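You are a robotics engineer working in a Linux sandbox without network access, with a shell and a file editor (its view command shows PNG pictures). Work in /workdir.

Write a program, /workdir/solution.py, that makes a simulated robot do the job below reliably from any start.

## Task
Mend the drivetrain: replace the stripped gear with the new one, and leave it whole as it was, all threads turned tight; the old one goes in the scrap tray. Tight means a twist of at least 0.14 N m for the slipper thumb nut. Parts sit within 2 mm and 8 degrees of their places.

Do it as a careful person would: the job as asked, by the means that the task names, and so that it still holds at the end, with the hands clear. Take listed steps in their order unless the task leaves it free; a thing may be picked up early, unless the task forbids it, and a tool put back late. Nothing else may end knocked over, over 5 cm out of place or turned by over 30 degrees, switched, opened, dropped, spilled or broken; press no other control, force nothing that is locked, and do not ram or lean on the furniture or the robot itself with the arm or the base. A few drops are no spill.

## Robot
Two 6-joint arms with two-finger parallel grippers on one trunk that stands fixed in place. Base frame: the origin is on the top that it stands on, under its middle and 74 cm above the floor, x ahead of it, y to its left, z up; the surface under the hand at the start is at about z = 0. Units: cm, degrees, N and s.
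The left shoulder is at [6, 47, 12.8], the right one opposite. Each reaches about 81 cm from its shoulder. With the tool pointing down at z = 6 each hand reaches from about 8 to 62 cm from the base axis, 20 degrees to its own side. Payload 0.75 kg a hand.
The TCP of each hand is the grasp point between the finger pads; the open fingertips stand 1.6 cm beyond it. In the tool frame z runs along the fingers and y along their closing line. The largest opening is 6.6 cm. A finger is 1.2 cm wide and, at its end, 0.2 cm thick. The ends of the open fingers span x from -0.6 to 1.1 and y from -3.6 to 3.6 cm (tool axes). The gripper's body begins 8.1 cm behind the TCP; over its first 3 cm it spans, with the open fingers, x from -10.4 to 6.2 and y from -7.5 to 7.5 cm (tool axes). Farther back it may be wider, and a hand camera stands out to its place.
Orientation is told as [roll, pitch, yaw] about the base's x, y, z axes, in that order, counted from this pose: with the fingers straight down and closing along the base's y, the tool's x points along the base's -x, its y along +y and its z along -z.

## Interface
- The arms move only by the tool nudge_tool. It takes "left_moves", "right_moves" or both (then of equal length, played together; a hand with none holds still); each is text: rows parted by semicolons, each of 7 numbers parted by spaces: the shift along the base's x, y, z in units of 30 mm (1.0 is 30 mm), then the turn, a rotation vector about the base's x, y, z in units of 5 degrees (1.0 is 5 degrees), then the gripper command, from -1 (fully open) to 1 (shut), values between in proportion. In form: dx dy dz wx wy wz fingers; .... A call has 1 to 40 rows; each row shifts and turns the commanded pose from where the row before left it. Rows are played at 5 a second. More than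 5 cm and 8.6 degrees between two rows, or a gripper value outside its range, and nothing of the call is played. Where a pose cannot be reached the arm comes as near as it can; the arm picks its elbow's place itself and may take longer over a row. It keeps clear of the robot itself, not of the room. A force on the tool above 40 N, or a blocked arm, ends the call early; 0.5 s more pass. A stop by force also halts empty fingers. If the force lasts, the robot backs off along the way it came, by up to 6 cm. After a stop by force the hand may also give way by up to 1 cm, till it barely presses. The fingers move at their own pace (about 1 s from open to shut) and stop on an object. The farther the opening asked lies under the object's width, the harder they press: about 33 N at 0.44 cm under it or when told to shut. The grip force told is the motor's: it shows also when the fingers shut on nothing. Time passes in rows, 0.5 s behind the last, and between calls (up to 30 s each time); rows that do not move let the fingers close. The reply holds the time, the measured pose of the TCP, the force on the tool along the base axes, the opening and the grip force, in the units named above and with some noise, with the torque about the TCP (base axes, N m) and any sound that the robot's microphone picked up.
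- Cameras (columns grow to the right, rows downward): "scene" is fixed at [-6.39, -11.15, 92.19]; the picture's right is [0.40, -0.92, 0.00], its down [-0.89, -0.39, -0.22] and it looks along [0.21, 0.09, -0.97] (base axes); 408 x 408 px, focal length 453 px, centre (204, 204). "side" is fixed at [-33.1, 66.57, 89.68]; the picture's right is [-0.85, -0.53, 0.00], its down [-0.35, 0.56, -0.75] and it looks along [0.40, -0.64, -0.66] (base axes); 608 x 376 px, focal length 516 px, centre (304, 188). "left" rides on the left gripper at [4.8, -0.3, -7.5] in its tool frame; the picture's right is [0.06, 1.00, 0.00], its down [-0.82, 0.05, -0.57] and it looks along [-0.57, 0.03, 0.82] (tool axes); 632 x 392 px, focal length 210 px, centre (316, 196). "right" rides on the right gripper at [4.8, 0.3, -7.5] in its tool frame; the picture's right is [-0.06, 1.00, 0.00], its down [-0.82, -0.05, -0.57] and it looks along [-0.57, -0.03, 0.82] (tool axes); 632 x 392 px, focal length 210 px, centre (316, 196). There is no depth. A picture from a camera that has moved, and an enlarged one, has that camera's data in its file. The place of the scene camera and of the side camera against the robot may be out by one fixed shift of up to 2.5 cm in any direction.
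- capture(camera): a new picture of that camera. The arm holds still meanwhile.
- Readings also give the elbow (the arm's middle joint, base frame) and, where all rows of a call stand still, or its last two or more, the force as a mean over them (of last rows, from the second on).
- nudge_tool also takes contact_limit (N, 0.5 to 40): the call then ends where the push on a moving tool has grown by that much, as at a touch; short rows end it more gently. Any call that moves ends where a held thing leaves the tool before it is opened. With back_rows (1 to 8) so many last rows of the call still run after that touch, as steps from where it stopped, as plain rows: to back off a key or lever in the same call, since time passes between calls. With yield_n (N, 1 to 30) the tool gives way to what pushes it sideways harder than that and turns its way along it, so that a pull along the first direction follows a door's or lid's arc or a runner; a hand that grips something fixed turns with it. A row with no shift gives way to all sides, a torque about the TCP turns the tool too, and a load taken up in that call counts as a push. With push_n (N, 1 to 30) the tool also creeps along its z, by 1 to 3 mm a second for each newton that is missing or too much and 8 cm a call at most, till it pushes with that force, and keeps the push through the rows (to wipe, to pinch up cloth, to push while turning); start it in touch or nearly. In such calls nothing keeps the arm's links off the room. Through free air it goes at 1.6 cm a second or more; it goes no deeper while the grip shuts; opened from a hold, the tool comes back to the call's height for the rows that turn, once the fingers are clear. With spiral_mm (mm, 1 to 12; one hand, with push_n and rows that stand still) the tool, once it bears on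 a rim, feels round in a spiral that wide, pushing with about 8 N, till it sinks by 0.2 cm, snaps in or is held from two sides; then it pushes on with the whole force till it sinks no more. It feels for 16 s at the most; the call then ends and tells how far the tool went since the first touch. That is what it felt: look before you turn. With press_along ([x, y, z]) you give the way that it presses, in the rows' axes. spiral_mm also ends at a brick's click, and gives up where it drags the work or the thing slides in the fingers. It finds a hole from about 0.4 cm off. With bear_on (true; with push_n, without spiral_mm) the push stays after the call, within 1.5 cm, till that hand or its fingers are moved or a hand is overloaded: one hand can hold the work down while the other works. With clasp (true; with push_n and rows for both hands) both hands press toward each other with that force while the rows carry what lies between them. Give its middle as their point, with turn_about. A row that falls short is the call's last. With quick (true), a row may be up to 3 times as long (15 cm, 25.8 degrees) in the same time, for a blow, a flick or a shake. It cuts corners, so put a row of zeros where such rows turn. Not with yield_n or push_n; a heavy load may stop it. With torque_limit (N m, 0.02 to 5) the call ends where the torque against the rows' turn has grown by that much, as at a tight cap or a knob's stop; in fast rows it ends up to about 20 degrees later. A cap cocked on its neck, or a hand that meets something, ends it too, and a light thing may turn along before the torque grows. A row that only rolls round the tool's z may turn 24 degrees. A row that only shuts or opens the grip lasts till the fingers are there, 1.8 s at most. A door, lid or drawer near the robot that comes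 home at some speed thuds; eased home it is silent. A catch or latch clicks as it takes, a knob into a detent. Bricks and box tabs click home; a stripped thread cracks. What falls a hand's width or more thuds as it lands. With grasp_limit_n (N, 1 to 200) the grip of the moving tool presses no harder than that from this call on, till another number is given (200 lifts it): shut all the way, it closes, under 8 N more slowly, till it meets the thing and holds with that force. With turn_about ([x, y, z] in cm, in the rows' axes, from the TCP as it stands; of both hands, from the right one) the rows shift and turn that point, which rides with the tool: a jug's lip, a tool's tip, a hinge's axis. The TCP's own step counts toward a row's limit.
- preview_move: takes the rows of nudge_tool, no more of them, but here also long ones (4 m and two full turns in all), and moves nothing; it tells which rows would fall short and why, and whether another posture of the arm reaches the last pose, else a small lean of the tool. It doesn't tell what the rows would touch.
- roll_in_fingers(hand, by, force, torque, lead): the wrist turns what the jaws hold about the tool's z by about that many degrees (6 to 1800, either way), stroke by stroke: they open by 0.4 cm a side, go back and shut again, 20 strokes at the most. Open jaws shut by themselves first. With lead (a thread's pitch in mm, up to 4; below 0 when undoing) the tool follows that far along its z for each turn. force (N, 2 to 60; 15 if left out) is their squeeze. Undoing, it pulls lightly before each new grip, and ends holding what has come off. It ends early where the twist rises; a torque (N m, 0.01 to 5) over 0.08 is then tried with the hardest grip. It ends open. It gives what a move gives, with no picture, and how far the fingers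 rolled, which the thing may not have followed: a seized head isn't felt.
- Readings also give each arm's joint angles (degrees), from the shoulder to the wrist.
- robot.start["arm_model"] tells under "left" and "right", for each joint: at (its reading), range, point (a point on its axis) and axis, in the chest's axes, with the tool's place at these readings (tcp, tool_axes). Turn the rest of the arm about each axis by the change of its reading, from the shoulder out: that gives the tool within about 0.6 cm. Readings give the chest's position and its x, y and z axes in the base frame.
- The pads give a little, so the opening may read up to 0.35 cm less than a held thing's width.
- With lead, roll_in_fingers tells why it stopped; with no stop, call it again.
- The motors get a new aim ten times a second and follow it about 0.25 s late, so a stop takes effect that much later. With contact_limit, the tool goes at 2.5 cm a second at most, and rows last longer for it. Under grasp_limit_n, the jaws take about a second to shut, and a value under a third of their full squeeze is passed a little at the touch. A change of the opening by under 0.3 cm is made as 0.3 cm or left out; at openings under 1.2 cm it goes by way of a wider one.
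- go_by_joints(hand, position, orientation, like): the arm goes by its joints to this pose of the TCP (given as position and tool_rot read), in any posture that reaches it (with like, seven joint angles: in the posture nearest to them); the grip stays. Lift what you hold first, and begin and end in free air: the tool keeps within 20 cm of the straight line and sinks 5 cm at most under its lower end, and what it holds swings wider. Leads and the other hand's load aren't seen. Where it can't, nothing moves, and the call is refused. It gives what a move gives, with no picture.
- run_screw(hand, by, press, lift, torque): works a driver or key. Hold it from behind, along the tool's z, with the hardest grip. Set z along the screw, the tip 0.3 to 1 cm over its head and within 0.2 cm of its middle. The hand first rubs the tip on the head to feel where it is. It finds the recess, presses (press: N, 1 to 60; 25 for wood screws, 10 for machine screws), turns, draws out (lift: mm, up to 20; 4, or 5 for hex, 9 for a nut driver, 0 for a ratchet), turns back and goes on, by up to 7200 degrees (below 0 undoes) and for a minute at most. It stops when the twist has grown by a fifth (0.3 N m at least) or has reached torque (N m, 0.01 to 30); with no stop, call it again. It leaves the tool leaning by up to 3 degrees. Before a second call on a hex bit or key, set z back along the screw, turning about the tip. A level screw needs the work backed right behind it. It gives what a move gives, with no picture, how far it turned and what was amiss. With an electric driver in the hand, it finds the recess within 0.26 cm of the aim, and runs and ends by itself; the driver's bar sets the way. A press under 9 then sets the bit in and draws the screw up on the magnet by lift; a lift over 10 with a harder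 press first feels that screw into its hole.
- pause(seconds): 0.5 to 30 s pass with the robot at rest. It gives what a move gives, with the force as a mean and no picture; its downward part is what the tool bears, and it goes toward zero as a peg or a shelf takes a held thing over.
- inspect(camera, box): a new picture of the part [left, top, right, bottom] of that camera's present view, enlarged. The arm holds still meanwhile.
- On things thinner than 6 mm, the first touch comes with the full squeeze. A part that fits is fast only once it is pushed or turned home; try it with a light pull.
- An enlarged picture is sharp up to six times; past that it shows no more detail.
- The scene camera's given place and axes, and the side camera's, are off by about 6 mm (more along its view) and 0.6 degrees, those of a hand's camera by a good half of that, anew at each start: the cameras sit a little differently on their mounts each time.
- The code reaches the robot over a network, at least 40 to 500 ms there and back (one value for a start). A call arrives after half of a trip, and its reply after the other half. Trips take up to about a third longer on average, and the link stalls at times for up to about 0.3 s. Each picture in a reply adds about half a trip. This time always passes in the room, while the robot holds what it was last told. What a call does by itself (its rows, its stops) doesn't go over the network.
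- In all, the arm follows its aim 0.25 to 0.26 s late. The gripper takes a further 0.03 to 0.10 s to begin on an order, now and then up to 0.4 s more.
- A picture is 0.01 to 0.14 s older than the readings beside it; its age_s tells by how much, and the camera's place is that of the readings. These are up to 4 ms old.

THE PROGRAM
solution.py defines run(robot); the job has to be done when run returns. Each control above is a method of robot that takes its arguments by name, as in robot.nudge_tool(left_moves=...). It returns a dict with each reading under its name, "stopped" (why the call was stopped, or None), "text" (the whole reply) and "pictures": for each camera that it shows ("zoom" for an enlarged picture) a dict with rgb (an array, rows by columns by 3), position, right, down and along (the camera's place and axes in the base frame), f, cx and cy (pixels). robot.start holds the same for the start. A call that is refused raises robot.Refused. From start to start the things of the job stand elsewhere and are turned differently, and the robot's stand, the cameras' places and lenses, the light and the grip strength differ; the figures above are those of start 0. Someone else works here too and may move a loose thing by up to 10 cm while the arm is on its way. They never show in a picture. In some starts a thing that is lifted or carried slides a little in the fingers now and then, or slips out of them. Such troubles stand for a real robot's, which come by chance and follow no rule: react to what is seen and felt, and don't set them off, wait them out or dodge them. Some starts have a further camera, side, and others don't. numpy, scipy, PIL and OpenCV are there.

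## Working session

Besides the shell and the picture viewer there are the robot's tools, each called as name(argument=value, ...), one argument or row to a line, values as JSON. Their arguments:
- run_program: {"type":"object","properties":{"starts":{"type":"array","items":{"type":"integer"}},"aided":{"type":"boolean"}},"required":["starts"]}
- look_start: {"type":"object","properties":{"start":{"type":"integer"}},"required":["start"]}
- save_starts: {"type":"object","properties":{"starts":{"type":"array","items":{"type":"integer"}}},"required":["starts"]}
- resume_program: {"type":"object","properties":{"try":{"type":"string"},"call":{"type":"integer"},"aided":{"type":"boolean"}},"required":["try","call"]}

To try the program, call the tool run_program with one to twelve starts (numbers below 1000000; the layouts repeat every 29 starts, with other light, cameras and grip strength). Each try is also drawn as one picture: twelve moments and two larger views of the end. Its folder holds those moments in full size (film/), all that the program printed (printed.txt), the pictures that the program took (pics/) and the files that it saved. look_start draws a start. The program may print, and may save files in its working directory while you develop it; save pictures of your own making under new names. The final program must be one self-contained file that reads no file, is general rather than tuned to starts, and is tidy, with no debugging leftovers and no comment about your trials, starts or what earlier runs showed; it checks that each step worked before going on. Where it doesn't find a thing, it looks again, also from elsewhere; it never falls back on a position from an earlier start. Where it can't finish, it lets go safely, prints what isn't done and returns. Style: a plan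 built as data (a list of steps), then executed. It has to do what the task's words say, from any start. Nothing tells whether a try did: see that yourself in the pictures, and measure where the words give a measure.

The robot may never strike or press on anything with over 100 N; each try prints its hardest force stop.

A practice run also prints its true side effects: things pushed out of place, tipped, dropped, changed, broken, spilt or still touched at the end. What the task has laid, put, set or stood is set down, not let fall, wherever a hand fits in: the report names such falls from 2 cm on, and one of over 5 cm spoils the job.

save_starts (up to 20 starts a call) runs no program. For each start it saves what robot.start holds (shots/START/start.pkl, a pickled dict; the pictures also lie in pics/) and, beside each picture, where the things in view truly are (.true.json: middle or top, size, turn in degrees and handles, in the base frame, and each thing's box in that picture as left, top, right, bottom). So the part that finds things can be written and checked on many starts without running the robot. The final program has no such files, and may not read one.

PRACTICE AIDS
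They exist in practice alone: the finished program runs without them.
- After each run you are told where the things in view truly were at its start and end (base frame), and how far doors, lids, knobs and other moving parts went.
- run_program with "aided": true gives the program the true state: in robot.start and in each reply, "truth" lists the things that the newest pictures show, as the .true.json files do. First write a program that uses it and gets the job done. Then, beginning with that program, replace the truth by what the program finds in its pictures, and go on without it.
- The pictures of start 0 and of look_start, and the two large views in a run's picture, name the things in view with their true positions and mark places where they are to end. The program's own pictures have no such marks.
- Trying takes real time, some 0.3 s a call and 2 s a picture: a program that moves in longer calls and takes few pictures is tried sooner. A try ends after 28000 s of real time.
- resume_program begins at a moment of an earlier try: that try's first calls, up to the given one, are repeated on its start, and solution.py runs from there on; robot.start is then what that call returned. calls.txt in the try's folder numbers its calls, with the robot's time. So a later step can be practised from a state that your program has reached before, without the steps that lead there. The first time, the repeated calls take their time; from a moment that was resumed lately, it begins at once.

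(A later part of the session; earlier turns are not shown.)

```bash
cd /workdir && cat src/*.py > solution.py && python3 -m py_compile solution.py && awk 'length>120' solution.py | wc -l && cp solution.py keep/final_d.py && sed -n 1,490p solution.py
```

```text
0
"""Mend the drivetrain: nut off, stripped gear to the scrap tray, new gear on, nut on and tight.

The arm's readings are millimetres and degrees off, so every grasp and every fit is steered by the
hand's own camera: outline models of the parts are fitted to its pictures, and the camera's seat on
the hand is found from the fingertips.  Units are cm, degrees and N; poses are 4 x 4 matrices.
"""
from collections import namedtuple
from itertools import groupby

import cv2
import numpy as np
from scipy.ndimage import gaussian_filter1d
from scipy.spatial.transform import Rotation

inv, norm = np.linalg.inv, np.linalg.norm


class Trouble(Exception):
    """A step did not work."""


# ---------------------------------------------------------------------------------------- geometry

DOWN = np.diag([-1.0, 1.0, -1.0])  # tool axes with the fingers straight down, at zero yaw
PINCH = np.array([0.0, 0.0, 1.1])  # the point between the pads where parts are held, in tool axes
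UP = np.array([0.0, 0.0, 1.0])


def pose(rotation=np.eye(3), place=(0, 0, 0)):
    result = np.eye(4)
    result[:3, :3], result[:3, 3] = rotation, place
    return result


def turn(vector):
    return Rotation.from_rotvec(np.array(vector, float), degrees=True).as_matrix()


def turn_vector(rotation):
    return Rotation.from_matrix(rotation).as_rotvec(degrees=True)


def upright(place, yaw=0.0):
    return pose(turn([0, 0, yaw]), place)


def reaching(place, yaw=0.0, lean=0.0):
    """The tool's pose with its pinch point at a place, leaning about the fingers' closing line."""
    rotation = turn([0, 0, yaw]) @ turn([0, lean, 0]) @ DOWN
    return pose(rotation, np.array(place) - rotation @ PINCH)


def shifted(frame, shift):
    return pose(frame[:3, :3], frame[:3, 3] + shift)


def apply(frame, points):
    return np.asarray(points, float) @ frame[:3, :3].T + frame[:3, 3]


def difference(goal, now):
    """The shift and the turn vector that lead from one pose to another."""
    return np.r_[goal[:3, 3] - now[:3, 3], turn_vector(goal[:3, :3] @ now[:3, :3].T)]


def yaw_of(frame):
    return float(np.degrees(np.arctan2(-frame[0, 1], frame[1, 1])))


def lean_of(frame):
    return float(np.degrees(np.arccos(min(1.0, abs(frame[2, 2])))))


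def levelling(frame):
    """The least rotation that stands the frame's z axis upright."""
    axis = np.cross(frame[:3, 2], [0, 0, 1])
    return turn(axis / max(norm(axis), 1e-9) * np.degrees(np.arctan2(norm(axis), frame[2, 2])))


def wrapped(angle, period=360.0):
    return (angle + period / 2) % period - period / 2


# ------------------------------------------------------------------------------ shapes of the parts

# A shape is a list of upright prisms.  Each has outline points with outward normals, a height range,
# and a measure of colour that falls on leaving it (None: the prism only hides what lies below it).
# "teeth" is the pitch of a toothed outline, below 0 where it follows the roots instead of the tips;
# "face" is "far" where only the far top edge shows well.
Prism = namedtuple("Prism", "xy normals low high colour teeth face", defaults=(0.0, "all"))


def tint(*mix):
    return lambda rgb, top: rgb @ np.float32(mix)


def opposite(colour):
    return lambda rgb, top: -colour(rgb, top)


def blue(rgb, top):
    return np.maximum(rgb @ np.float32([-0.8, -1.2, 2]), 0)


def like_top(rgb, top):
    return -norm(rgb - top, axis=-1)


RED, GREY_ON_RED, GREY_ON_WOOD, DARK = tint(1, -1.3, 0), tint(-1, 1.3, 0), tint(-1, -0.3, 0.6), tint(-1, 0, 0)


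def circle(radius, count, centre=(0, 0)):
    angles = np.arange(count) * 2 * np.pi / count
    normals = np.c_[np.cos(angles), np.sin(angles)]
    return normals * radius + centre, normals


def polygon(corners, spacing, margin=0.03):
    points, normals = [], []
    for a, b in zip(corners, np.roll(corners, -1, 0)):
        count = max(2, round(norm(b - a) / spacing))
        along = margin + (1 - 2 * margin) * (np.arange(count) + 0.5) / count
        points.append(a + along[:, None] * (b - a))
        normals.append(np.tile([b[1] - a[1], a[0] - b[0]] / norm(b - a), (count, 1)))
    return np.vstack(points), np.vstack(normals)


def rectangle(middle, length, width, spacing, radius=0.0):
    corners = []
    for k, (sx, sy) in enumerate([(1, 1), (-1, 1), (-1, -1), (1, -1)]):
        for angle in np.radians(90 * k + np.array([0, 30, 60, 90] if radius else [0])):
            corners.append((middle + sx * (length / 2 - radius) + radius * np.cos(angle),
                            sy * (width / 2 - radius) + radius * np.sin(angle)))
    return polygon(np.array(corners), spacing)


GEAR_RADIUS, GEAR_HEIGHT = 2.6, 1.0
NUT_RADIUS, NUT_HEIGHT = 1.09, 1.4
BASE_TOP, PLATE_TOP, GEAR_SEAT, BOSS_TOP, NUT_SEAT, STUD_TOP = 1.5, 7.0, 7.5, 8.4, 8.5, 9.1
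PINION_X = 3.25
PITCH, THREAD_TURNS = 0.08, 6.25
TRAY_FLOOR, TRAY_RIM = 0.4, 2.8
LEAFLET_WIDTH = 42.0

# The motor unit: origin on the bench under the shaft, x toward the pinion and a flat of the hub.
MOTOR_SHAPE = [
    Prism(*rectangle(0.505, 10.2, 5.19, 0.25, 1.16), 6.79, PLATE_TOP, RED),
    Prism(*rectangle(1.62, 14.97, 9.96, 0.4), 0.05, 1.49, GREY_ON_WOOD),
    Prism(*rectangle(0.5, 10.6, 5.4, 2.0), BASE_TOP, 6.79, None),
    Prism(*circle(0.9, 12, (PINION_X, 0)), 7.1, 8.6, None),
    Prism(*circle(GEAR_RADIUS, 24), GEAR_SEAT, NUT_SEAT, None),
    Prism(*circle(NUT_RADIUS, 12), NUT_SEAT, NUT_SEAT + NUT_HEIGHT, None),
] + [Prism(*circle(0.28, 10, (x, side * y)), PLATE_TOP, PLATE_TOP + 0.05, GREY_ON_RED)
     for x, y in ((-3.6, 1.5), (4.0, 1.4)) for side in (-1, 1)]

# Loose things: origin in the middle of the underside; a gear's x points to a flat of its bore.
NUT_SHAPE = [
    Prism(*circle(NUT_RADIUS, 64), 0.0, NUT_HEIGHT, blue, 0.17, "far"),
    Prism(*circle(0.27, 16), NUT_HEIGHT, NUT_HEIGHT, opposite(blue)),
]
GEAR_SHAPE = [
    Prism(*circle(GEAR_RADIUS, 80), 0.0, GEAR_HEIGHT, like_top, 0.33, "far"),
    Prism(*polygon(circle(0.75, 12)[0][1::2], 0.13, 0.12), GEAR_HEIGHT, GEAR_HEIGHT, opposite(like_top)),
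]
STRIPPED_SHAPE = [Prism(*circle(2.4, 80), 0.0, GEAR_HEIGHT, like_top, -0.33, "far"), GEAR_SHAPE[1]]
TRAY_SHAPE = [Prism(*rectangle(0.0, 13.0, 12.0, 0.4, 0.9), 0.2, TRAY_RIM - 0.1, RED)]

# One finger at the widest opening, in tool axes, as the hand's camera sees its outline:
# outer edge, end, inner edge.
WIDEST = 6.6
FINGER_EDGES = np.array([[(1.309, 4.206, -0.5), (0.835, 3.454, 1.6)],
                         [(0.835, 3.303, 1.6), (-0.153, 3.303, 1.6)],
                         [(-0.153, 3.303, 1.6), (-1.45, 3.621, -2.5)]])
FINGER_ROOT = np.array([(2.3, 6.4, -4.5), (-1.9, 3.3, -4.5), (-1.9, 6.4, -4.5)])

# What the hand must not run into: boxes in each thing's own axes, and points on the hand's hull.
Box = namedtuple("Box", "middle half_size")
LEAFLET_BOX = Box(pose(turn([0, 27, 0])) @ pose(place=(5, 0, 14.9)), (5, LEAFLET_WIDTH / 2, 14.9))
MOTOR_BOX = Box(pose(place=(0.5, 0, 4.5)), (5.3, 2.7, 4.5))
BASE_BOX = Box(pose(place=(1.6, 0, 0.75)), (7.5, 5.0, 0.75))
TRAY_BOX = Box(pose(place=(0, 0, 1.4)), (6.5, 6.0, 1.4))
HAND_HULL = np.array([(x, side * y, z) for side in (1, -1) for x, y, z in [
    (0.3, 3.0, 1.5), (-1.4, 4.5, -2.0), (1.6, 4.5, -2.0), (-1.9, 6.4, -4.5), (2.3, 6.4, -4.5), (0, 7.5, -8.1),
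    (6.2, 2.0, -8.1), (-5.0, 5.0, -8.1), (-10.4, 3.0, -8.1), (-10.4, 3.0, -12.0)]])


def distance_to(box, frame, points):
    """How far the nearest of some points is from a thing's box; below 0 inside it."""
    beyond = abs(apply(inv(frame @ box.middle), points)) - box.half_size
    return float((norm(np.maximum(beyond, 0), axis=-1) + np.minimum(beyond.max(-1), 0)).min())


# ------------------------------------------------------------------------------------------- vision

Fit = namedtuple("Fit", "pose share count")  # share of the visible outline that was met, and its points
MAP_CELL = 0.25


def told_camera(picture):
    axes = np.array([picture["right"], picture["down"], picture["along"]], float).T
    return pose(Rotation.from_matrix(axes).as_matrix(), picture["position"])


class View:
    """A picture, the pose of its camera, and the point clouds of bodies that block its view."""

    def __init__(self, picture, camera, blockers=()):
        self.rgb = np.asarray(picture["rgb"], np.float32)
        self.f, self.centre = float(picture["f"]), np.array([picture["cx"], picture["cy"]], float)
        self.camera, self.blockers = camera, list(blockers)

    def project(self, points):
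        q = apply(inv(self.camera), points)
        return q[..., :2] / np.maximum(q[..., 2:], 0.1) * self.f + self.centre

    def sample(self, pixels):
        flat = (pixels.reshape(len(pixels), -1, 2) - 0.5).astype(np.float32)
        values = cv2.remap(self.rgb, flat, None, cv2.INTER_LINEAR, borderMode=cv2.BORDER_REPLICATE)
        return values.reshape(pixels.shape[:-1] + (3,))

    def shows(self, pixels, blockers=(), margin=3):
        """Which pixels lie in the picture and clear of the blocking bodies."""
        height, width = self.rgb.shape[:2]
        mask = np.zeros((height, width), np.uint8)
        for cloud in self.blockers + list(blockers):
            hull = cv2.convexHull(np.clip(self.project(cloud), -9000, 9000).astype(np.int32))
            cv2.fillConvexPoly(mask, hull, 1)
            cv2.polylines(mask, [hull], True, 1, 2 * margin)
        u, v = pixels[..., 0], pixels[..., 1]
        inside = (u > margin) & (u < width - margin) & (v > margin) & (v < height - margin)
        return inside & (mask[np.clip(v, 0, height - 1).astype(int), np.clip(u, 0, width - 1).astype(int)] == 0)

    def from_above(self, middle, height, half_size):
        """The picture redrawn as a map of a level plane: colours, what is seen, and each cell's place."""
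        steps = np.arange(-half_size, half_size + MAP_CELL / 2, MAP_CELL)
        x, y = np.meshgrid(middle[0] + steps, middle[1] + steps)
        places = np.dstack([x, y, np.full(x.shape, height)])
        pixels = self.project(places)
        return self.sample(pixels), self.shows(pixels, margin=1), places


def cloud_of(prism, frame, widened=1.0):
    rings = [np.c_[prism.xy * widened, np.full(len(prism.xy), z)] for z in (prism.low, prism.high)]
    return apply(frame, np.vstack(rings))


def image_normals(view, points, tangents, outward):
    """Pixels of outline points, with the outline's unit tangent and outward normal in the picture."""
    pixels = view.project(points)
    along = view.project(points + 0.01 * tangents) - pixels
    along /= np.maximum(norm(along, axis=1, keepdims=True), 1e-9)
    across = np.c_[along[:, 1], -along[:, 0]]
    across *= np.sign(((view.project(points + 0.01 * outward) - pixels) * across).sum(1))[:, None]
    return pixels, along, across


def find_edges(view, pixels, along, across, colour, reach, teeth=0.0, own=None):
    """Searches across an outline for the steepest fall of a measure of colour."""
    offsets = np.arange(-reach - 2, reach + 2.01, 0.5)
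    sideways = np.linspace(-1, 1, 9 if teeth else 3) * max(1.0, 0.55 * abs(teeth))
    grid = (pixels[:, None, None] + offsets[None, :, None, None] * across[:, None, None]
            + sideways[None, None, :, None] * along[:, None, None])
    mix = colour(view.sample(grid), own)
    profile = mix.max(2) if teeth > 0 else mix.min(2) if teeth < 0 else mix.mean(2)
    fall = -gaussian_filter1d(profile, 1.5, axis=1, order=1)[:, 3:-3]
    best = fall.argmax(1)
    peak = np.clip(best, 1, fall.shape[1] - 2)
    a, b, c = (fall[np.arange(len(pixels)), peak + k] for k in (-1, 0, 1))
    offset = offsets[3:-3][peak] + 0.25 * (a - c) / np.minimum(a - 2 * b + c, -1e-6)
    return pixels + offset[:, None] * across, (best == peak) & (b > 2.0)


def match_outline(view, shape, frame, reach):
    """For the visible outline of a shape: its points, the edges found for them, the edges' normals."""
    eye = apply(inv(frame), view.camera[:3, 3])
    top = view.project(apply(frame, np.c_[0.65 * shape[0].xy, np.full(len(shape[0].xy), shape[0].high)]))
    own, matches = np.median(view.sample(top), 0), []
    for prism in shape:
        if prism.colour is None:
            continue
        near = ((eye[:2] - prism.xy) * prism.normals).sum(1) > 0
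        points = np.c_[prism.xy, np.where(near, prism.low, prism.high)]
        outward = np.c_[prism.normals, np.zeros(len(points))] @ frame[:3, :3].T
        pixels, along, across = image_normals(view, apply(frame, points), np.cross(frame[:3, 2], outward), outward)
        above = [cloud_of(other, frame) for other in shape
                 if other.low >= prism.high - 0.01 and other.high > other.low + 0.1]
        keep = view.shows(pixels, above) & ~(near & (prism.face == "far"))
        if keep.any():
            teeth = prism.teeth * view.f / norm(eye - points[0])
            edges, met = find_edges(view, pixels[keep], along[keep], across[keep], prism.colour, reach, teeth, own)
            matches.append((points[keep], edges, across[keep], met))
    return [np.concatenate(column) for column in zip(*matches)]


def solve_pose(view, frame, points, edges, normals, guess, doubt, scale):
    """Robust least squares on the distances to the edges, held to the guess within the given doubt."""
    pivot = points.mean(0)

    def moved(base, x):
        return base @ pose(place=pivot) @ pose(turn(x[3:]), x[:3]) @ pose(place=-pivot)

    def misses(candidate):
        return ((view.project(apply(candidate, points)) - edges) * normals).sum(1)

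    stiffness = np.diag(1 / np.square(doubt))
    for _ in range(6):
        miss = misses(frame)
        slope = np.array([(misses(moved(frame, 1e-3 * axis)) - miss) * 1e3 for axis in np.eye(6)]).T
        weighted = slope.T / (1 + (miss / scale) ** 2)
        drift = inv(guess) @ frame
        drift = np.r_[apply(drift, pivot) - pivot, turn_vector(drift[:3, :3])]
        frame = moved(frame, -np.linalg.solve(weighted @ slope + stiffness, weighted @ miss + stiffness @ drift))
    return frame, misses(frame)


def fit_shape(view, shape, guess, reach, doubt=(1, 1, 1, 4, 4, 10)):
    """Fits a shape to the picture's edges, from a guess that is up to reach (cm) off."""
    depth = norm(apply(guess, [0, 0, shape[0].high]) - view.camera[:3, 3])
    frame, pixels = guess, max(3.0, reach * view.f / depth)
    for pixels in list(np.geomspace(pixels, 3.0, 5)) + [3.0]:
        match = match_outline(view, shape, frame, pixels)
        if not match or match[3].sum() < 8:
            return Fit(guess, 0.0, 0)
        points, edges, normals, met = match
        frame, miss = solve_pose(view, frame, points[met], edges[met], normals[met], guess, doubt, pixels / 5)
    count = int((abs(miss) < max(1.2, 0.02 * view.f / depth)).sum())
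    return Fit(frame, count / len(met), count)


def fit_fingertips(view):
    """The tool's pose and the share of the open fingers' outline met, in a view given in tool axes."""
    points, tangents = [], []
    for side in (1, -1):
        for (a, b), ends in zip(FINGER_EDGES * [1, side, 1], ((0, 0.9), (0.15, 0.85), (0.05, 1))):
            points.append(a + np.linspace(*ends, 14)[:, None] * (b - a))
            tangents.append(np.tile(side * (b - a) / norm(b - a), (14, 1)))
    points, tangents = np.vstack(points), np.vstack(tangents)
    outward = np.cross(points - view.camera[:3, 3], tangents)
    pixels, along, across = image_normals(view, points, tangents, outward)
    steps = np.arange(-0.9, 0.91, 0.06)
    shifts = np.stack(np.meshgrid(steps, steps, np.arange(-1.4, 1.41, 0.2)), -1).reshape(-1, 3) @ view.camera[:3, :3].T
    pixels = view.project(points + shifts[:, None])
    outside, inside = (np.log(view.sample(pixels + way * across)[..., 0] + 10) for way in (1.5, -1.5))
    frame = pose(place=shifts[np.clip(outside - inside, 0, 0.4).mean(1).argmax()])
    doubt = (1, 1, 1, 0.25, 0.25, 0.25)
    for reach in (4, 3, 2):
        pixels, along, across = image_normals(view, apply(frame, points), tangents, outward)
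        edges, met = find_edges(view, pixels, along, across, DARK, reach)
        if met.sum() < 8:
            return Fit(np.eye(4), 0.0, 0)
        frame, miss = solve_pose(view, frame, points[met], edges[met], across[met], np.eye(4), doubt, 0.6)
    return Fit(frame, float((abs(miss) < 0.8).sum() / len(points)), int(met.sum()))


# ------------------------------------------------------------------------------- finding the things

def redness(rgb):
    return np.clip((rgb @ np.float32([1, -1.6, 0.6]) / (rgb[..., 0] + 15) - 0.22) / 0.17, 0, 1)


def blueness(rgb):
    return np.clip((rgb[..., 2] - rgb[..., :2].max(-1)) / (rgb[..., 2] + 15) / 0.25, 0, 1.2)


def greyness(rgb):
    return np.clip((rgb.min(-1) / (rgb.max(-1) + 1) - 0.4) / 0.3, 0, 1)


def whiteness(rgb):
    return 1.5 * np.log(np.maximum(rgb.min(-1), 50) / 50) * (0.5 + 0.5 * greyness(rgb))


def darkness(rgb):
    return greyness(rgb) * np.clip((190 - rgb.max(-1)) / 70, 0, 1)


def plate_template(x, y):
    plate = (abs(x - 0.5) < 5.1) & (abs(y) < 2.6)
    band = (abs(x - 0.5) < 6.3) & (abs(y) < 3.8) & ~plate
    radius = np.hypot(x, y)
    return 1.0 * (plate & (radius > 2.6) & (np.hypot(x - PINION_X, y) > 0.9)) - 0.7 * band - 1.0 * (radius < 1.2)


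def tray_template(x, y):
    outside = np.maximum(abs(x) - 6.5, abs(y) - 6.0)
    return 1.0 * ((outside < 0) & (outside > -2.5)) - 1.0 * ((outside >= 0) & (outside < 1.5))


def leaflet_template(x, y):
    inside = (x >= 0) & (x < 3) & (abs(y) < LEAFLET_WIDTH / 2)
    return 1.0 * inside - 1.0 * (~inside & (abs(x) < 3) & (abs(y) < LEAFLET_WIDTH / 2 + 3))


def disc_template(radius):
    return lambda x, y: 1.0 * (np.hypot(x, y) < radius) - 1.0 * (abs(np.hypot(x, y) - 1.25 * radius) < 0.2 * radius)


# A thing is sought by matching its template to the evidence of its colour on level maps, for each
# height that it may stand at.  "yaws" are tried in matching, "twins" are the turns that look alike,
# "reach" is how far a match may be off, and "width" is what the fingers feel of a part.
Thing = namedtuple("Thing", "name shape evidence template size heights yaws twins reach width", defaults=(0, 0))

MOTOR = Thing("motor unit", MOTOR_SHAPE, redness, plate_template, 8.0, [0], range(0, 180, 5), [0, 180], 1.0)
TRAY = Thing("scrap tray", TRAY_SHAPE, redness, tray_template, 11.0, [0], range(0, 180, 10), [0, 90], 2.4)
NUT = Thing("nut", NUT_SHAPE, blueness, disc_template(NUT_RADIUS), 1.8, [0.5, 8], [0], [0], 0.6, 2.03)
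NEW_GEAR = Thing("new gear", GEAR_SHAPE, whiteness, disc_template(GEAR_RADIUS), 4.0, [1, 8], [0], [0, 20, 40],
                 1.0, 4.87)
OLD_GEAR = NEW_GEAR._replace(name="stripped gear", shape=STRIPPED_SHAPE, evidence=darkness)
LEAFLET = Thing("leaflet", None, None, leaflet_template, 25.0, [0], range(-30, 31, 2), [0])


def best_matches(evidence, places, thing, allowed):
    """The best places and yaws of a thing's template on a map."""
    steps = np.arange(-thing.size, thing.size + MAP_CELL / 2, MAP_CELL)
    x, y = np.meshgrid(steps, steps)
    scores = []
    for yaw in np.radians(thing.yaws):
        kernel = thing.template(x * np.cos(yaw) + y * np.sin(yaw), y * np.cos(yaw) - x * np.sin(yaw))
        scores.append(cv2.filter2D(evidence, -1, kernel / kernel[kernel > 0].sum(), borderType=cv2.BORDER_CONSTANT))
    score, which = np.max(scores, 0) * allowed, np.argmax(scores, 0)
    for _ in range(6):
        at = np.unravel_index(score.argmax(), score.shape)
        if score[at] > 0.25:
            yield places[at][:2], thing.yaws[which[at]]
        score[norm(places - places[at], axis=-1) < 0.5 * thing.size] = -1


def refine(view, thing, guess, reach):
    """The thing's pose near a guess, or None if the picture does not bear it out."""
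    doubt = (1, 1, 1, 1, 1, 20) if thing.width else (1, 1, 1, 4, 4, 10)
    fit = fit_shape(view, thing.shape, fit_shape(view, thing.shape, guess, reach, doubt).pose, reach / 3, doubt)
    share, count = (0.55, 25) if thing.width else (0.8, 50)
    return fit if fit.share > share and fit.count > count and lean_of(fit.pose) < 15 else None


def best_of(fits):
    return max(filter(None, fits), key=lambda fit: fit.share, default=None)


def detect(view, thing, middle, plausible):
    """The best fit of a thing at a plausible place on the bench around a point, or None."""
    fits = []
    for height in thing.heights:
        rgb, seen, places = view.from_above(middle, height + thing.shape[0].high, 20 + thing.size)
        allowed = seen & plausible(thing, places - thing.shape[0].high * UP)
        for place, yaw in best_matches(thing.evidence(rgb) * seen, places, thing, allowed):
            for twin in thing.twins:
                guess = upright([*place, height], yaw + twin)
                if thing is MOTOR:
                    guess = guess @ pose(place=(-0.5 * bool(twin), 0, 0))
                    guess = fit_shape(view, MOTOR_SHAPE[:1] + MOTOR_SHAPE[3:6], guess, 1.2, (2, 2, 2, 1, 1, 10)).pose
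                fit = refine(view, thing, guess, thing.reach)
                if fit and abs(fit.pose[2, 3] - height) < 3.0 and plausible(thing, fit.pose[:3, 3]):
                    fits.append(fit)
    return best_of(fits)


def bare_map(view, middle, half_size):
    """Which cells of a map of the bench are bare wood, which are seen at all, and their places."""
    rgb, seen, places = view.from_above(middle, 0.0, half_size)
    shade = cv2.blur(rgb, (3, 3)) + 1
    hue = shade / shade.sum(-1, keepdims=True)
    wooden = seen & (hue[..., 0] > hue[..., 2] + 0.08) & (hue[..., 1] > hue[..., 2] + 0.03)
    wood = np.median(shade[wooden if wooden.any() else seen], 0)
    return seen & (norm(hue - wood / wood.sum(), axis=-1) < 0.05) & (shade.sum(-1) > 0.5 * wood.sum()), seen, places


def find_leaflet(view, near, within):
    """The middle of the standing leaflet's foot, with x pointing in under it; or None."""
    bare, seen, places = bare_map(view, (33, 0), 38)
    allowed = (abs(places[..., :2] - near) < within).all(-1)
    matches = best_matches((seen & ~bare) - 0.4 * ~seen, places, LEAFLET, allowed)
    return next((upright([*place, 0], yaw) for place, yaw in matches), None)


def bare_spots(view, middle, least):
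    """The roomiest places on the bare bench, each with the room around it, where that is enough."""
    bare, _, places = bare_map(view, middle, 16)
    room = cv2.distanceTransform(np.pad(bare, 1).astype(np.uint8), cv2.DIST_L2, 5)[1:-1, 1:-1] * MAP_CELL
    room, places = room[::8, ::8].ravel(), places[::8, ::8].reshape(-1, 3)
    return [(places[index], room[index]) for index in np.argsort(-room)[:40] if room[index] > least]


# -------------------------------------------------------------------------------------------- hands

JOINTS = [0, 1, 3, 4, 5, 6]  # the moving ones among the seven that are told
DEAD_BAND = np.array([0.15, 0.7, 0.4, 0.12, 0.08, 0.1])  # how far friction lets each trail its command
LEAST_STEP = np.array([0.2, 0.1, 0.3, 0.03, 0.03, 0.4])  # smaller errors are left to other joints
EASY_RANGE = np.array([(-74, 74), (-60, 60), (55, 150), (-90, 90), (30, 105), (-165, 165)])  # clear of all stops
LEEWAY = np.array([2, 10, 15, 20, 10, 8])  # how far each joint may still go beyond its easy range
```

```bash
cd /workdir && sed -n 484,920p solution.py
```

```text
# -------------------------------------------------------------------------------------------- hands

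JOINTS = [0, 1, 3, 4, 5, 6]  # the moving ones among the seven that are told
DEAD_BAND = np.array([0.15, 0.7, 0.4, 0.12, 0.08, 0.1])  # how far friction lets each trail its command
LEAST_STEP = np.array([0.2, 0.1, 0.3, 0.03, 0.03, 0.4])  # smaller errors are left to other joints
EASY_RANGE = np.array([(-74, 74), (-60, 60), (55, 150), (-90, 90), (30, 105), (-165, 165)])  # clear of all stops
LEEWAY = np.array([2, 10, 15, 20, 10, 8])  # how far each joint may still go beyond its easy range
BASE_RADIUS = 12.5  # nearer to the axis of the arm's first joint, the hand may meet the arm's base
OPEN, SHUT = -1.0, 1.0
ROW_UNITS = np.array([3.0, 3.0, 3.0, 5.0, 5.0, 5.0])

Load = namedtuple("Load", "thing seat")  # what a hand holds, and its pose in tool axes


class Hand:
    """One arm with its gripper and camera.  Its poses are the readings, with their tilt put right."""

    def __init__(self, robot, side):
        self.robot, self.side, self.sign = robot, side, 1 if side == "left" else -1
        self.model = robot.start["arm_model"][side]
        self.grip, self.load, self.camera_seated = OPEN, None, False
        self.trail = np.zeros(6)  # how far each joint stands behind its command
        self.slant = np.eye(3)  # the readings' tilt error, in axes that swing with the first joint
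        self.drift = np.zeros(3)  # how far the readings wander in each degree of a twist on the spot
        self.read(robot.start)
        self.pictures = [robot.start["pictures"][side]]
        self.mount = self.told_mount = inv(self.told) @ told_camera(self.pictures[0])

    def read(self, reply):
        self.reply = reply
        turned = Rotation.from_euler("xyz", reply[self.side + "_tool_rot"], degrees=True).as_matrix()
        self.told = pose(turned @ DOWN, reply[self.side + "_position"])
        self.joints = np.array(reply[self.side + "_joint angles"], float)[JOINTS]
        self.gap = float(reply[self.side + "_finger_gap"])
        self.swing = turn([0, 0, -self.sign * self.joints[0]])
        return reply

    @property
    def tilt(self):
        return self.swing @ self.slant @ self.swing.T

    @property
    def pose(self):
        return pose(self.tilt @ self.told[:3, :3], self.told[:3, 3])

    @property
    def place(self):
        return apply(self.pose, PINCH)

    @property
    def yaw(self):
        return yaw_of(self.pose)

    @property
    def lean(self):
        """The lean at which the load is upright; with no load, the present one."""
        return float(np.degrees(np.arcsin(self.load.seat[0, 2] if self.load else self.pose[2, 0])))

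    @property
    def holding(self):
        return self.load is not None and self.gap > self.load.thing.width - 0.7

    def forward(self, joints):
        """The tool's pose at these joint angles, and its shift and turn for one degree of each."""
        frame, axes = pose(place=self.reply["chest position"]), []
        for index, angle in zip(JOINTS, joints):
            axis, point = np.array(self.model["axis"][index]), np.array(self.model["point"][index])
            axes.append((frame[:3, :3] @ axis, apply(frame, point)))
            rotation = turn(axis * (angle - self.model["at"][index]))
            frame = frame @ pose(rotation, point - rotation @ point)
        tool = frame @ pose(np.transpose(self.model["tool_axes"]), self.model["tcp"])
        axes, points = np.swapaxes(axes, 0, 1)
        return tool, np.c_[np.radians(np.cross(axes, tool[:3, 3] - points)), axes].T

    def jacobian(self, joints):
        return self.forward(joints)[1]

    def room(self, goal):
        """How far the joints keep within their easy range in a pose: 0 at its edge, -1 with no leeway left."""
        goal, joints = pose(self.tilt.T @ goal[:3, :3], goal[:3, 3]), np.array([65.0, 20, 90, 0, 75, 65])
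        for _ in range(15):
            tool, jacobian = self.forward(joints)
            step = np.linalg.lstsq(jacobian, difference(goal, tool), rcond=1e-3)[0]
            joints += step * min(1.0, 30 / max(abs(step).max(), 1e-9))
            if abs(step).max() < 0.5:
                return float((np.minimum(joints - EASY_RANGE[:, 0], EASY_RANGE[:, 1] - joints) / LEEWAY).min())
        return -9.0

    def from_base(self, points):
        """How far the nearest of some points keeps outside the circle around the arm's own base."""
        axis = np.add(self.reply["chest position"], self.model["point"][0])
        return float(norm((points - axis)[:, :2], axis=1).min()) - BASE_RADIUS

    def send(self, rows, **options):
        """Plays rows of a shift and a turn; gives the reason if they were cut short."""
        text = "; ".join(" ".join(f"{value:.5f}" for value in (*(row / ROW_UNITS), self.grip)) for row in rows)
        reply = self.read(self.robot.nudge_tool(**{self.side + "_moves": text}, **options))
        return reply["stopped"] or ("out of reach" if "out of reach" in reply["text"] else None)

    def play(self, motion, pace=2.0):
        """Plays a shift and turn in equal rows of at most pace cm."""
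        count = int(np.clip(np.ceil(max(norm(motion[:3]) / pace, norm(motion[3:]) / 7.5)), 1, 40))
        return self.send([motion / count] * count)

    def take_up(self, motion):
        """The extra command, as a shift and turn, that takes up the dead bands before a motion."""
        jacobian = self.jacobian(self.joints)
        wanted = np.linalg.lstsq(jacobian, motion / norm(motion), rcond=1e-3)[0]
        trail = np.where(abs(wanted) > 0.03, np.sign(wanted) * DEAD_BAND, self.trail)
        extra, self.trail = jacobian @ (trail - self.trail), trail
        return extra

    def twist(self, angle, dip=0.0):
        """Turns the hand about the upright through its pinch point, counter-clockwise as seen from above."""
        count = int(np.clip(np.ceil(abs(angle) / 8), 1, 39))
        turning = self.tilt.T @ UP * angle / count

        def heading():
            return np.r_[np.cross(self.told[:3, :3] @ PINCH, np.radians(turning)), turning]

        rows = [self.take_up(heading())] + [np.r_[(angle * self.drift - dip * UP) / count, turning]] * count
        stopped = self.send(rows, turn_about=list(self.told[:3, :3] @ PINCH))
        self.take_up(heading())
        return stopped

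    def advance(self, motion, pace=2.0):
        """Moves by a shift and turn, taking up the dead band of each joint that has to reverse."""
        before = joints = self.joints
        for _ in range(8 if norm(motion[:3]) > 2 else 0):
            joints = joints + np.linalg.lstsq(self.jacobian(joints), motion / 8, rcond=1e-3)[0]
        jacobian = self.jacobian(joints)
        wanted = np.linalg.lstsq(jacobian, motion, rcond=1e-3)[0]
        extra = np.where(abs(wanted) > 0.02, np.sign(wanted) * DEAD_BAND - self.trail, 0)
        stopped = self.play(motion + jacobian @ extra, pace)
        went = self.joints - before
        self.trail = np.clip(self.trail + wanted + extra - went, -DEAD_BAND, DEAD_BAND)
        self.trail = np.where((abs(went) > 0.25) & (went * wanted > 0), np.sign(wanted) * DEAD_BAND, self.trail)
        if stopped:
            self.trail[:] = 0
        return stopped

    def rise(self, height, pace=0.5):
        return self.advance(np.r_[height * UP, 0, 0, 0], pace)

    def sink(self, line, depth, relief, step=0.15):
        """Goes down the upright through a pose by small steps till the hand bears on something, and eases off."""
        start, lag = self.told[2, 3], 0.0
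        for count in range(int(1.5 * depth / step)):
            before = self.told[2, 3]
            motion = self.trim(self.error_to(shifted(line, (before - step - line[2, 3]) * UP)))
            if self.advance(motion):
                return True
            short = min(self.told[2, 3] - before - motion[2], step) if count else 0.0
            lag = max(0.0, lag + short - 0.25 * step)
            if lag > 1.2 * step or start - self.told[2, 3] > depth:
                break
        self.play(np.r_[(lag + relief) * UP, 0, 0, 0])
        return lag > 1.2 * step

    def error_to(self, goal):
        return difference(pose(self.tilt.T @ goal[:3, :3], goal[:3, 3]), self.told)

    def trim(self, error):
        """The part of a small error that is worth moving for, with the wrist making the finest steps."""
        jacobian = self.jacobian(self.joints)
        weights = np.array([1, 1, 0.4, 0.03, 0.03, 0.03])
        moving = np.ones(6, bool)
        for group in ([0, 2], [1, 5], [3, 4]):
            step = np.linalg.lstsq(jacobian * moving * weights[:, None], error * weights, rcond=1e-4)[0]
            moving[group] = abs(step[group]) > LEAST_STEP[group]
        return jacobian @ (step * moving)

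    def go(self, goal, within=1.0, pace=2.5, tries=6):
        """Goes straight to a pose through free air, and corrects until it is that close or is held back."""
        stops, unmet = 0, np.zeros(3)
        for attempt in range(tries + 1):
            error = self.error_to(goal)
            if norm(error[:2]) < within and abs(error[2]) < max(within, 0.15) and norm(error[3:]) < 1 + 3 * within:
                return True
            if norm(unmet) > 0.8:
                self.play(np.r_[-unmet, 0, 0, 0])
                break
            if attempt < tries:
                fine = norm(error[:3]) < 0.8 and norm(error[3:]) < 2
                motion, before = self.trim(error) if fine else error, self.told[:3, 3]
                stopped = self.advance(motion, pace)
                stops += bool(stopped)
                unmet = (unmet + motion[:3] - (self.told[:3, 3] - before)) * (fine and not stopped)
                if self.load and not self.holding:
                    raise Trouble(f"the {self.load.thing.name} has slipped from the fingers")
                if stops > 1:
                    raise Trouble(f"the {self.side} hand is held up: {stopped}")
        return False

    def set_gap(self, gap, **options):
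        self.grip = float(np.clip(1 - 2 * gap / WIDEST, OPEN, SHUT))
        self.send([np.zeros(6)] * 2, **options)

    def blockers(self):
        finger = np.vstack([FINGER_EDGES.reshape(-1, 3), FINGER_ROOT]) - [0, (WIDEST - self.gap) / 2, 0]
        held = [cloud_of(self.load.thing.shape[0], self.pose @ self.load.seat, 1.1)] if self.load else []
        return [apply(self.pose, finger * [1, side, 1]) for side in (1, -1)] + held

    def look(self, at=None):
        """A new view: the whole picture, or one enlarged so that it just shows the given points."""
        whole = View(self.pictures[0], self.pose @ self.mount)
        size = np.array(whole.rgb.shape[1::-1])
        pixels = np.array([(0, 0), size]) if at is None else whole.project(at)
        low, high = np.clip(pixels.min(0) - 10, 0, size), np.clip(pixels.max(0) + 10, 0, size)
        extent = size * np.clip(((high - low) / size).max(), 0.25, 1.0)
        low = np.clip((low + high - extent) / 2, 0, size - extent)
        if extent[0] < 0.9 * size[0]:
            box = [int(edge) for edge in (*low, *(low + extent))]
            picture = self.robot.inspect(camera=self.side, box=box)["pictures"]["zoom"]
        else:
            picture = self.robot.capture(camera=self.side)["pictures"][self.side]
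        self.told = told_camera(picture) @ inv(self.told_mount)
        return View(picture, self.pose @ self.mount, self.blockers())

    def seat_camera(self):
        """Finds the camera's place on the hand from the open fingers, dark in all pictures so far."""
        self.pictures.append(self.robot.capture(camera=self.side)["pictures"][self.side])
        brightest = np.max([picture["rgb"] for picture in self.pictures], 0)
        fit = fit_fingertips(View(dict(self.pictures[0], rgb=brightest), self.mount))
        if fit.share > 0.8:
            self.mount, self.camera_seated = inv(fit.pose) @ self.mount, True

    def level_by(self, frame):
        """Puts the tilt right by a thing seen that truly stands upright; gives its corrected pose."""
        rotation = levelling(frame)
        self.slant = self.swing.T @ rotation @ self.swing @ self.slant
        tcp = self.told[:3, 3]
        return pose(rotation, tcp - rotation @ tcp) @ frame


# ----------------------------------------------------------------------------------------- handling

TRAVEL = 13.5  # the height at which a held part clears the motor unit
LOOKOUTS = [(21, 4, 21), (22, 20, 22), (27, 12, 23), (27, 32, 20), (15, 16, 22), (24, 42, 20)]  # y to the hand's side
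REST = (22, 32, 22)
LEANS = range(0, 38, 4)  # a leaning hand reaches nearer to the trunk
FINE_LEANS = LEANS[5:]  # at these its camera looks nearly straight down on what it holds
YAWS = (20, 50, 80, -10, 110, -40, -70)  # toward the hand's own side, the easiest first
SQUEEZE = 20  # N
AROUND = (MOTOR, MOTOR_BOX), (MOTOR, BASE_BOX), (TRAY, TRAY_BOX)
SLIDES = [(0, 0, 0), (0.6, 0, 0), (-0.6, 0, 0), (0, 0, 0.6), (1.2, 0, 0), (-1.2, 0, 0)]  # of a part in the fingers

Grip = namedtuple("Grip", "place yaw lean")


def gap_for(part):
    return min(WIDEST, part.width + 2.0)


def pinch_on(part, frame):
    return apply(frame, (0.85 if part is NUT else 0.55) * UP)


class Bench:
    """The two hands, where each thing was last seen, and the ways of finding and handling them."""

    def __init__(self, robot):
        self.robot, self.left, self.right = robot, Hand(robot, "left"), Hand(robot, "right")
        self.hands = self.left, self.right
        self.at = {}

    def clearance(self, points, *others):
        """How far points are from the leaflet and from other (thing, box)."""
        known = [(thing, box) for thing, box in [(LEAFLET, LEAFLET_BOX), *others] if thing.name in self.at]
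        return min([9.0] + [distance_to(box, self.at[thing.name], points) for thing, box in known])

    def ease(self, hand, grip, *others):
        """Above 0 where the arm reaches a grip with room to spare; at most 0.3."""
        goal = reaching(*grip)
        hull = apply(goal, HAND_HULL)
        return min(0.3, hand.room(goal), hand.from_base(hull), (self.clearance(hull, *others) - 1.5) / 3)

    def easiest(self, hand, choices, *others):
        """Of several lists of grips, the first grip of the one that suits the arm best and leans least."""
        return max(choices, key=lambda grips: min(self.ease(hand, grips[0], *others), *(
            self.ease(hand, grip) for grip in grips)) - 0.005 * grips[0].lean)[0]

    def travel(self, hand, place, yaw=0.0, lean=None):
        """Rises clear of everything, goes across and comes down; a load is kept upright."""
        if lean is None:
            leans = [hand.lean] if hand.load else FINE_LEANS
            lean = self.easiest(hand, [[Grip(place, yaw, lean)] for lean in leans]).lean
        way = np.linspace([*hand.place[:2], hand.yaw, hand.lean], [*place[:2], yaw, lean], 9)
        if norm(way[0, :2] - way[-1, :2]) > 1.5 or abs(yaw - hand.yaw) > 20:
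            height = next((z for z in np.arange(TRAVEL, 24, 2) if all(
                self.clearance(apply(reaching([x, y, z], *turns), HAND_HULL)) > 2 for x, y, *turns in way)), 24)
            if hand.place[2] < height - 1:
                hand.rise(height - hand.place[2], 2.0)
            for x, y, *turns in way[[4, 8] if abs(yaw - hand.yaw) > 120 else [8]]:
                hand.go(reaching([x, y, max(height, place[2])], *turns), 1.0)
        hand.go(reaching(place, yaw, lean), 1.0)

    def retire(self, hand):
        self.travel(hand, np.array(REST) * [1, hand.sign, 1], 0, 0)

    def is_retired(self, hand):
        return not hand.load and norm(hand.place - np.array(REST) * [1, hand.sign, 1]) < 4

    def plausible(self, thing, places):
        """Where a thing can be: not among the leaflet's pictures, not in the air, not in the motor unit."""
        printed = at_motor = np.zeros(places.shape[:-1], bool)
        if LEAFLET.name in self.at:
            behind, beside, _ = np.moveaxis(apply(inv(self.at[LEAFLET.name]), places), -1, 0)
            printed = (behind > 0) & (abs(beside) < LEAFLET_WIDTH / 2 + behind)
        if MOTOR.name in self.at:
            at_motor = norm(places[..., :2] - self.at[MOTOR.name][:2, 3], axis=-1) < 7
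        return ~printed & (~at_motor if thing is TRAY else at_motor | (places[..., 2] < 4))

    def see(self, hand, thing):
        """Looks for a thing from where the hand stands: closely at its last place, then all around."""

        def closely(guess):
            view = hand.look(np.vstack([cloud_of(prism, guess, 1.2) for prism in thing.shape[:2]]))
            return best_of(refine(view, thing, guess, factor * thing.reach) for factor in (0.6, 1.4))

        fit = closely(self.at[thing.name]) if thing.name in self.at else None
        if not fit:
            fit = detect(hand.look(), thing, hand.place, self.plausible)
            fit = fit and thing.width and closely(fit.pose) or fit
        if fit:
            shows_upright = (thing is MOTOR or thing is TRAY) and fit.share > 0.9
            self.at[thing.name] = hand.level_by(fit.pose) if shows_upright else fit.pose
        return fit is not None

    def find(self, hand, thing):
        """Looks for a thing from one lookout after another, the nearest to its last place first."""
        lookouts = list(np.array(LOOKOUTS) * [1, hand.sign, 1])
        if thing.name in self.at:
            lookouts.sort(key=lambda place: norm(place[:2] - self.at[thing.name][:2, 3]))
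        for place in lookouts:
            self.travel(hand, place)
            if self.see(hand, thing):
                return self.at[thing.name]
        raise Trouble(f"the {thing.name} is not to be seen")

    def seen_on(self, hand, part, base):
        """A part's place in the axes of the motor unit or the tray, from a new look at both."""
        if not self.see(hand, base):
            self.find(hand, base)
        if not self.see(hand, part):
            self.find(hand, part)
            self.see(hand, base)
        return apply(inv(self.at[base.name]), self.at[part.name][:3, 3])

    def approach(self, hand, thing, grip_on, stages):
        """Comes down over a thing by (height, tolerance) stages, and anew whenever it has moved.

        grip_on gives the grip for the thing's pose; the stages' heights count from that grip.
        The first look is from the side if a held gear would hide the thing, as it does in a leaning hand.
        """
        if thing.name not in self.at:
            self.find(hand, thing)
        aside = min(5.0, 0.2 * hand.lean) if hand.load and hand.load.thing is not NUT else 0.0
        for _ in range(5):
            place, yaw, lean = grip_on(self.at[thing.name])
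            above = place[2] - self.at[thing.name][2, 3]
            self.travel(hand, apply(upright([*place[:2], TRAVEL], yaw), (aside, 0, 0)), yaw, lean)
            for height, within in [(None, 2.0)] + stages:
                before = self.at[thing.name][:3, 3]
                if height is not None:
                    hand.go(reaching(before + (above + height) * UP, yaw, lean), within, 0.75)
                if not self.see(hand, thing):
                    self.find(hand, thing)
                    break
                if norm(self.at[thing.name][:2, 3] - before[:2]) > max(within, 0.7):
                    break
            else:
                return self.at[thing.name]
        raise Trouble(f"the {thing.name} is not found in the same place from close by")

    def grasp(self, hand, part, frame, squeeze=SQUEEZE):
        hand.set_gap(0, grasp_limit_n=squeeze)
        if abs(hand.gap - part.width) > 0.4:
            hand.set_gap(gap_for(part))
            raise Trouble(f"the fingers missed the {part.name}")
        hand.load = Load(part, inv(hand.pose) @ frame)

    def check_load(self, hand):
        """Measures how the held part sits in the fingers; gives whether it could be made out."""
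        part, seat = hand.load
        if not hand.holding:
            raise Trouble(f"the {part.name} has slipped from the fingers")
        view = hand.look(cloud_of(part.shape[0], hand.pose @ seat, 1.4))
        view.blockers = []
        fits = (refine(view, part, hand.pose @ shifted(seat, slide), 0.4) for slide in SLIDES)
        fit = next(filter(None, fits), None)
        if fit:
            hand.load = Load(part, inv(hand.pose) @ fit.pose)
        return fit is not None

    def pick(self, hand, part, grip_on):
        """Takes a loose part from above, unless the hand holds it already."""
        if not hand.load:
            hand.set_gap(gap_for(part))
            self.grasp(hand, part, self.approach(hand, part, grip_on, [(4, 0.4), (1.5, 0.12), (0, 0.08)]))
            hand.rise(1.5)
            self.check_load(hand)

    def let_go(self, hand, gap=None):
        part, seat = hand.load
        self.at[part.name], hand.load = hand.pose @ seat, None
        hand.set_gap(gap or gap_for(part))

    def set_down(self, hand, place):
        """Stands the held part on a surface, and rises clear."""
        margin = 1.0 if self.check_load(hand) else 2.5
        part, seat = hand.load
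        above = upright(place + margin * UP, yaw_of(hand.pose @ seat)) @ inv(seat)
        hand.go(above, 0.5)
        if not hand.sink(above, margin + 2.0, relief=0.3):
            raise Trouble(f"nothing bears the {part.name}")
        self.let_go(hand, part.width + 0.9)
        hand.rise(3.0, 0.75)

    def put_aside(self, hand):
        """Stands the held part on a bare piece of the bench."""
        part = hand.load.thing
        for lookout in np.array([(24, 30, 19), (20, 18, 22)]) * [1, hand.sign, 1]:
            self.travel(hand, lookout, 0, 0)
            spots = bare_spots(hand.look(), lookout, part.width / 2 + 1.5)
            if spots:
                grips = [(Grip(spot + UP, yaw * hand.sign, hand.lean), room) for spot, room in spots for yaw in YAWS]
                grip = max(grips, key=lambda choice: self.ease(hand, choice[0], *AROUND) + 0.05 * min(choice[1], 5))[0]
                self.travel(hand, [*grip.place[:2], 7], grip.yaw)
                return self.set_down(hand, np.r_[grip.place[:2], 0.3])
        raise Trouble(f"there is no room for the {part.name}")


# ------------------------------------------------------------------------------------------ the job

TURNING_HEIGHT = NUT_SEAT + 1.15  # the nut is pinched no lower, so that the fingertips clear the gear
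LIGHT_GRIP, FIRM_GRIP = 3, 30  # N; the light one lifts the nut, but slides off before it lifts the motor unit
```

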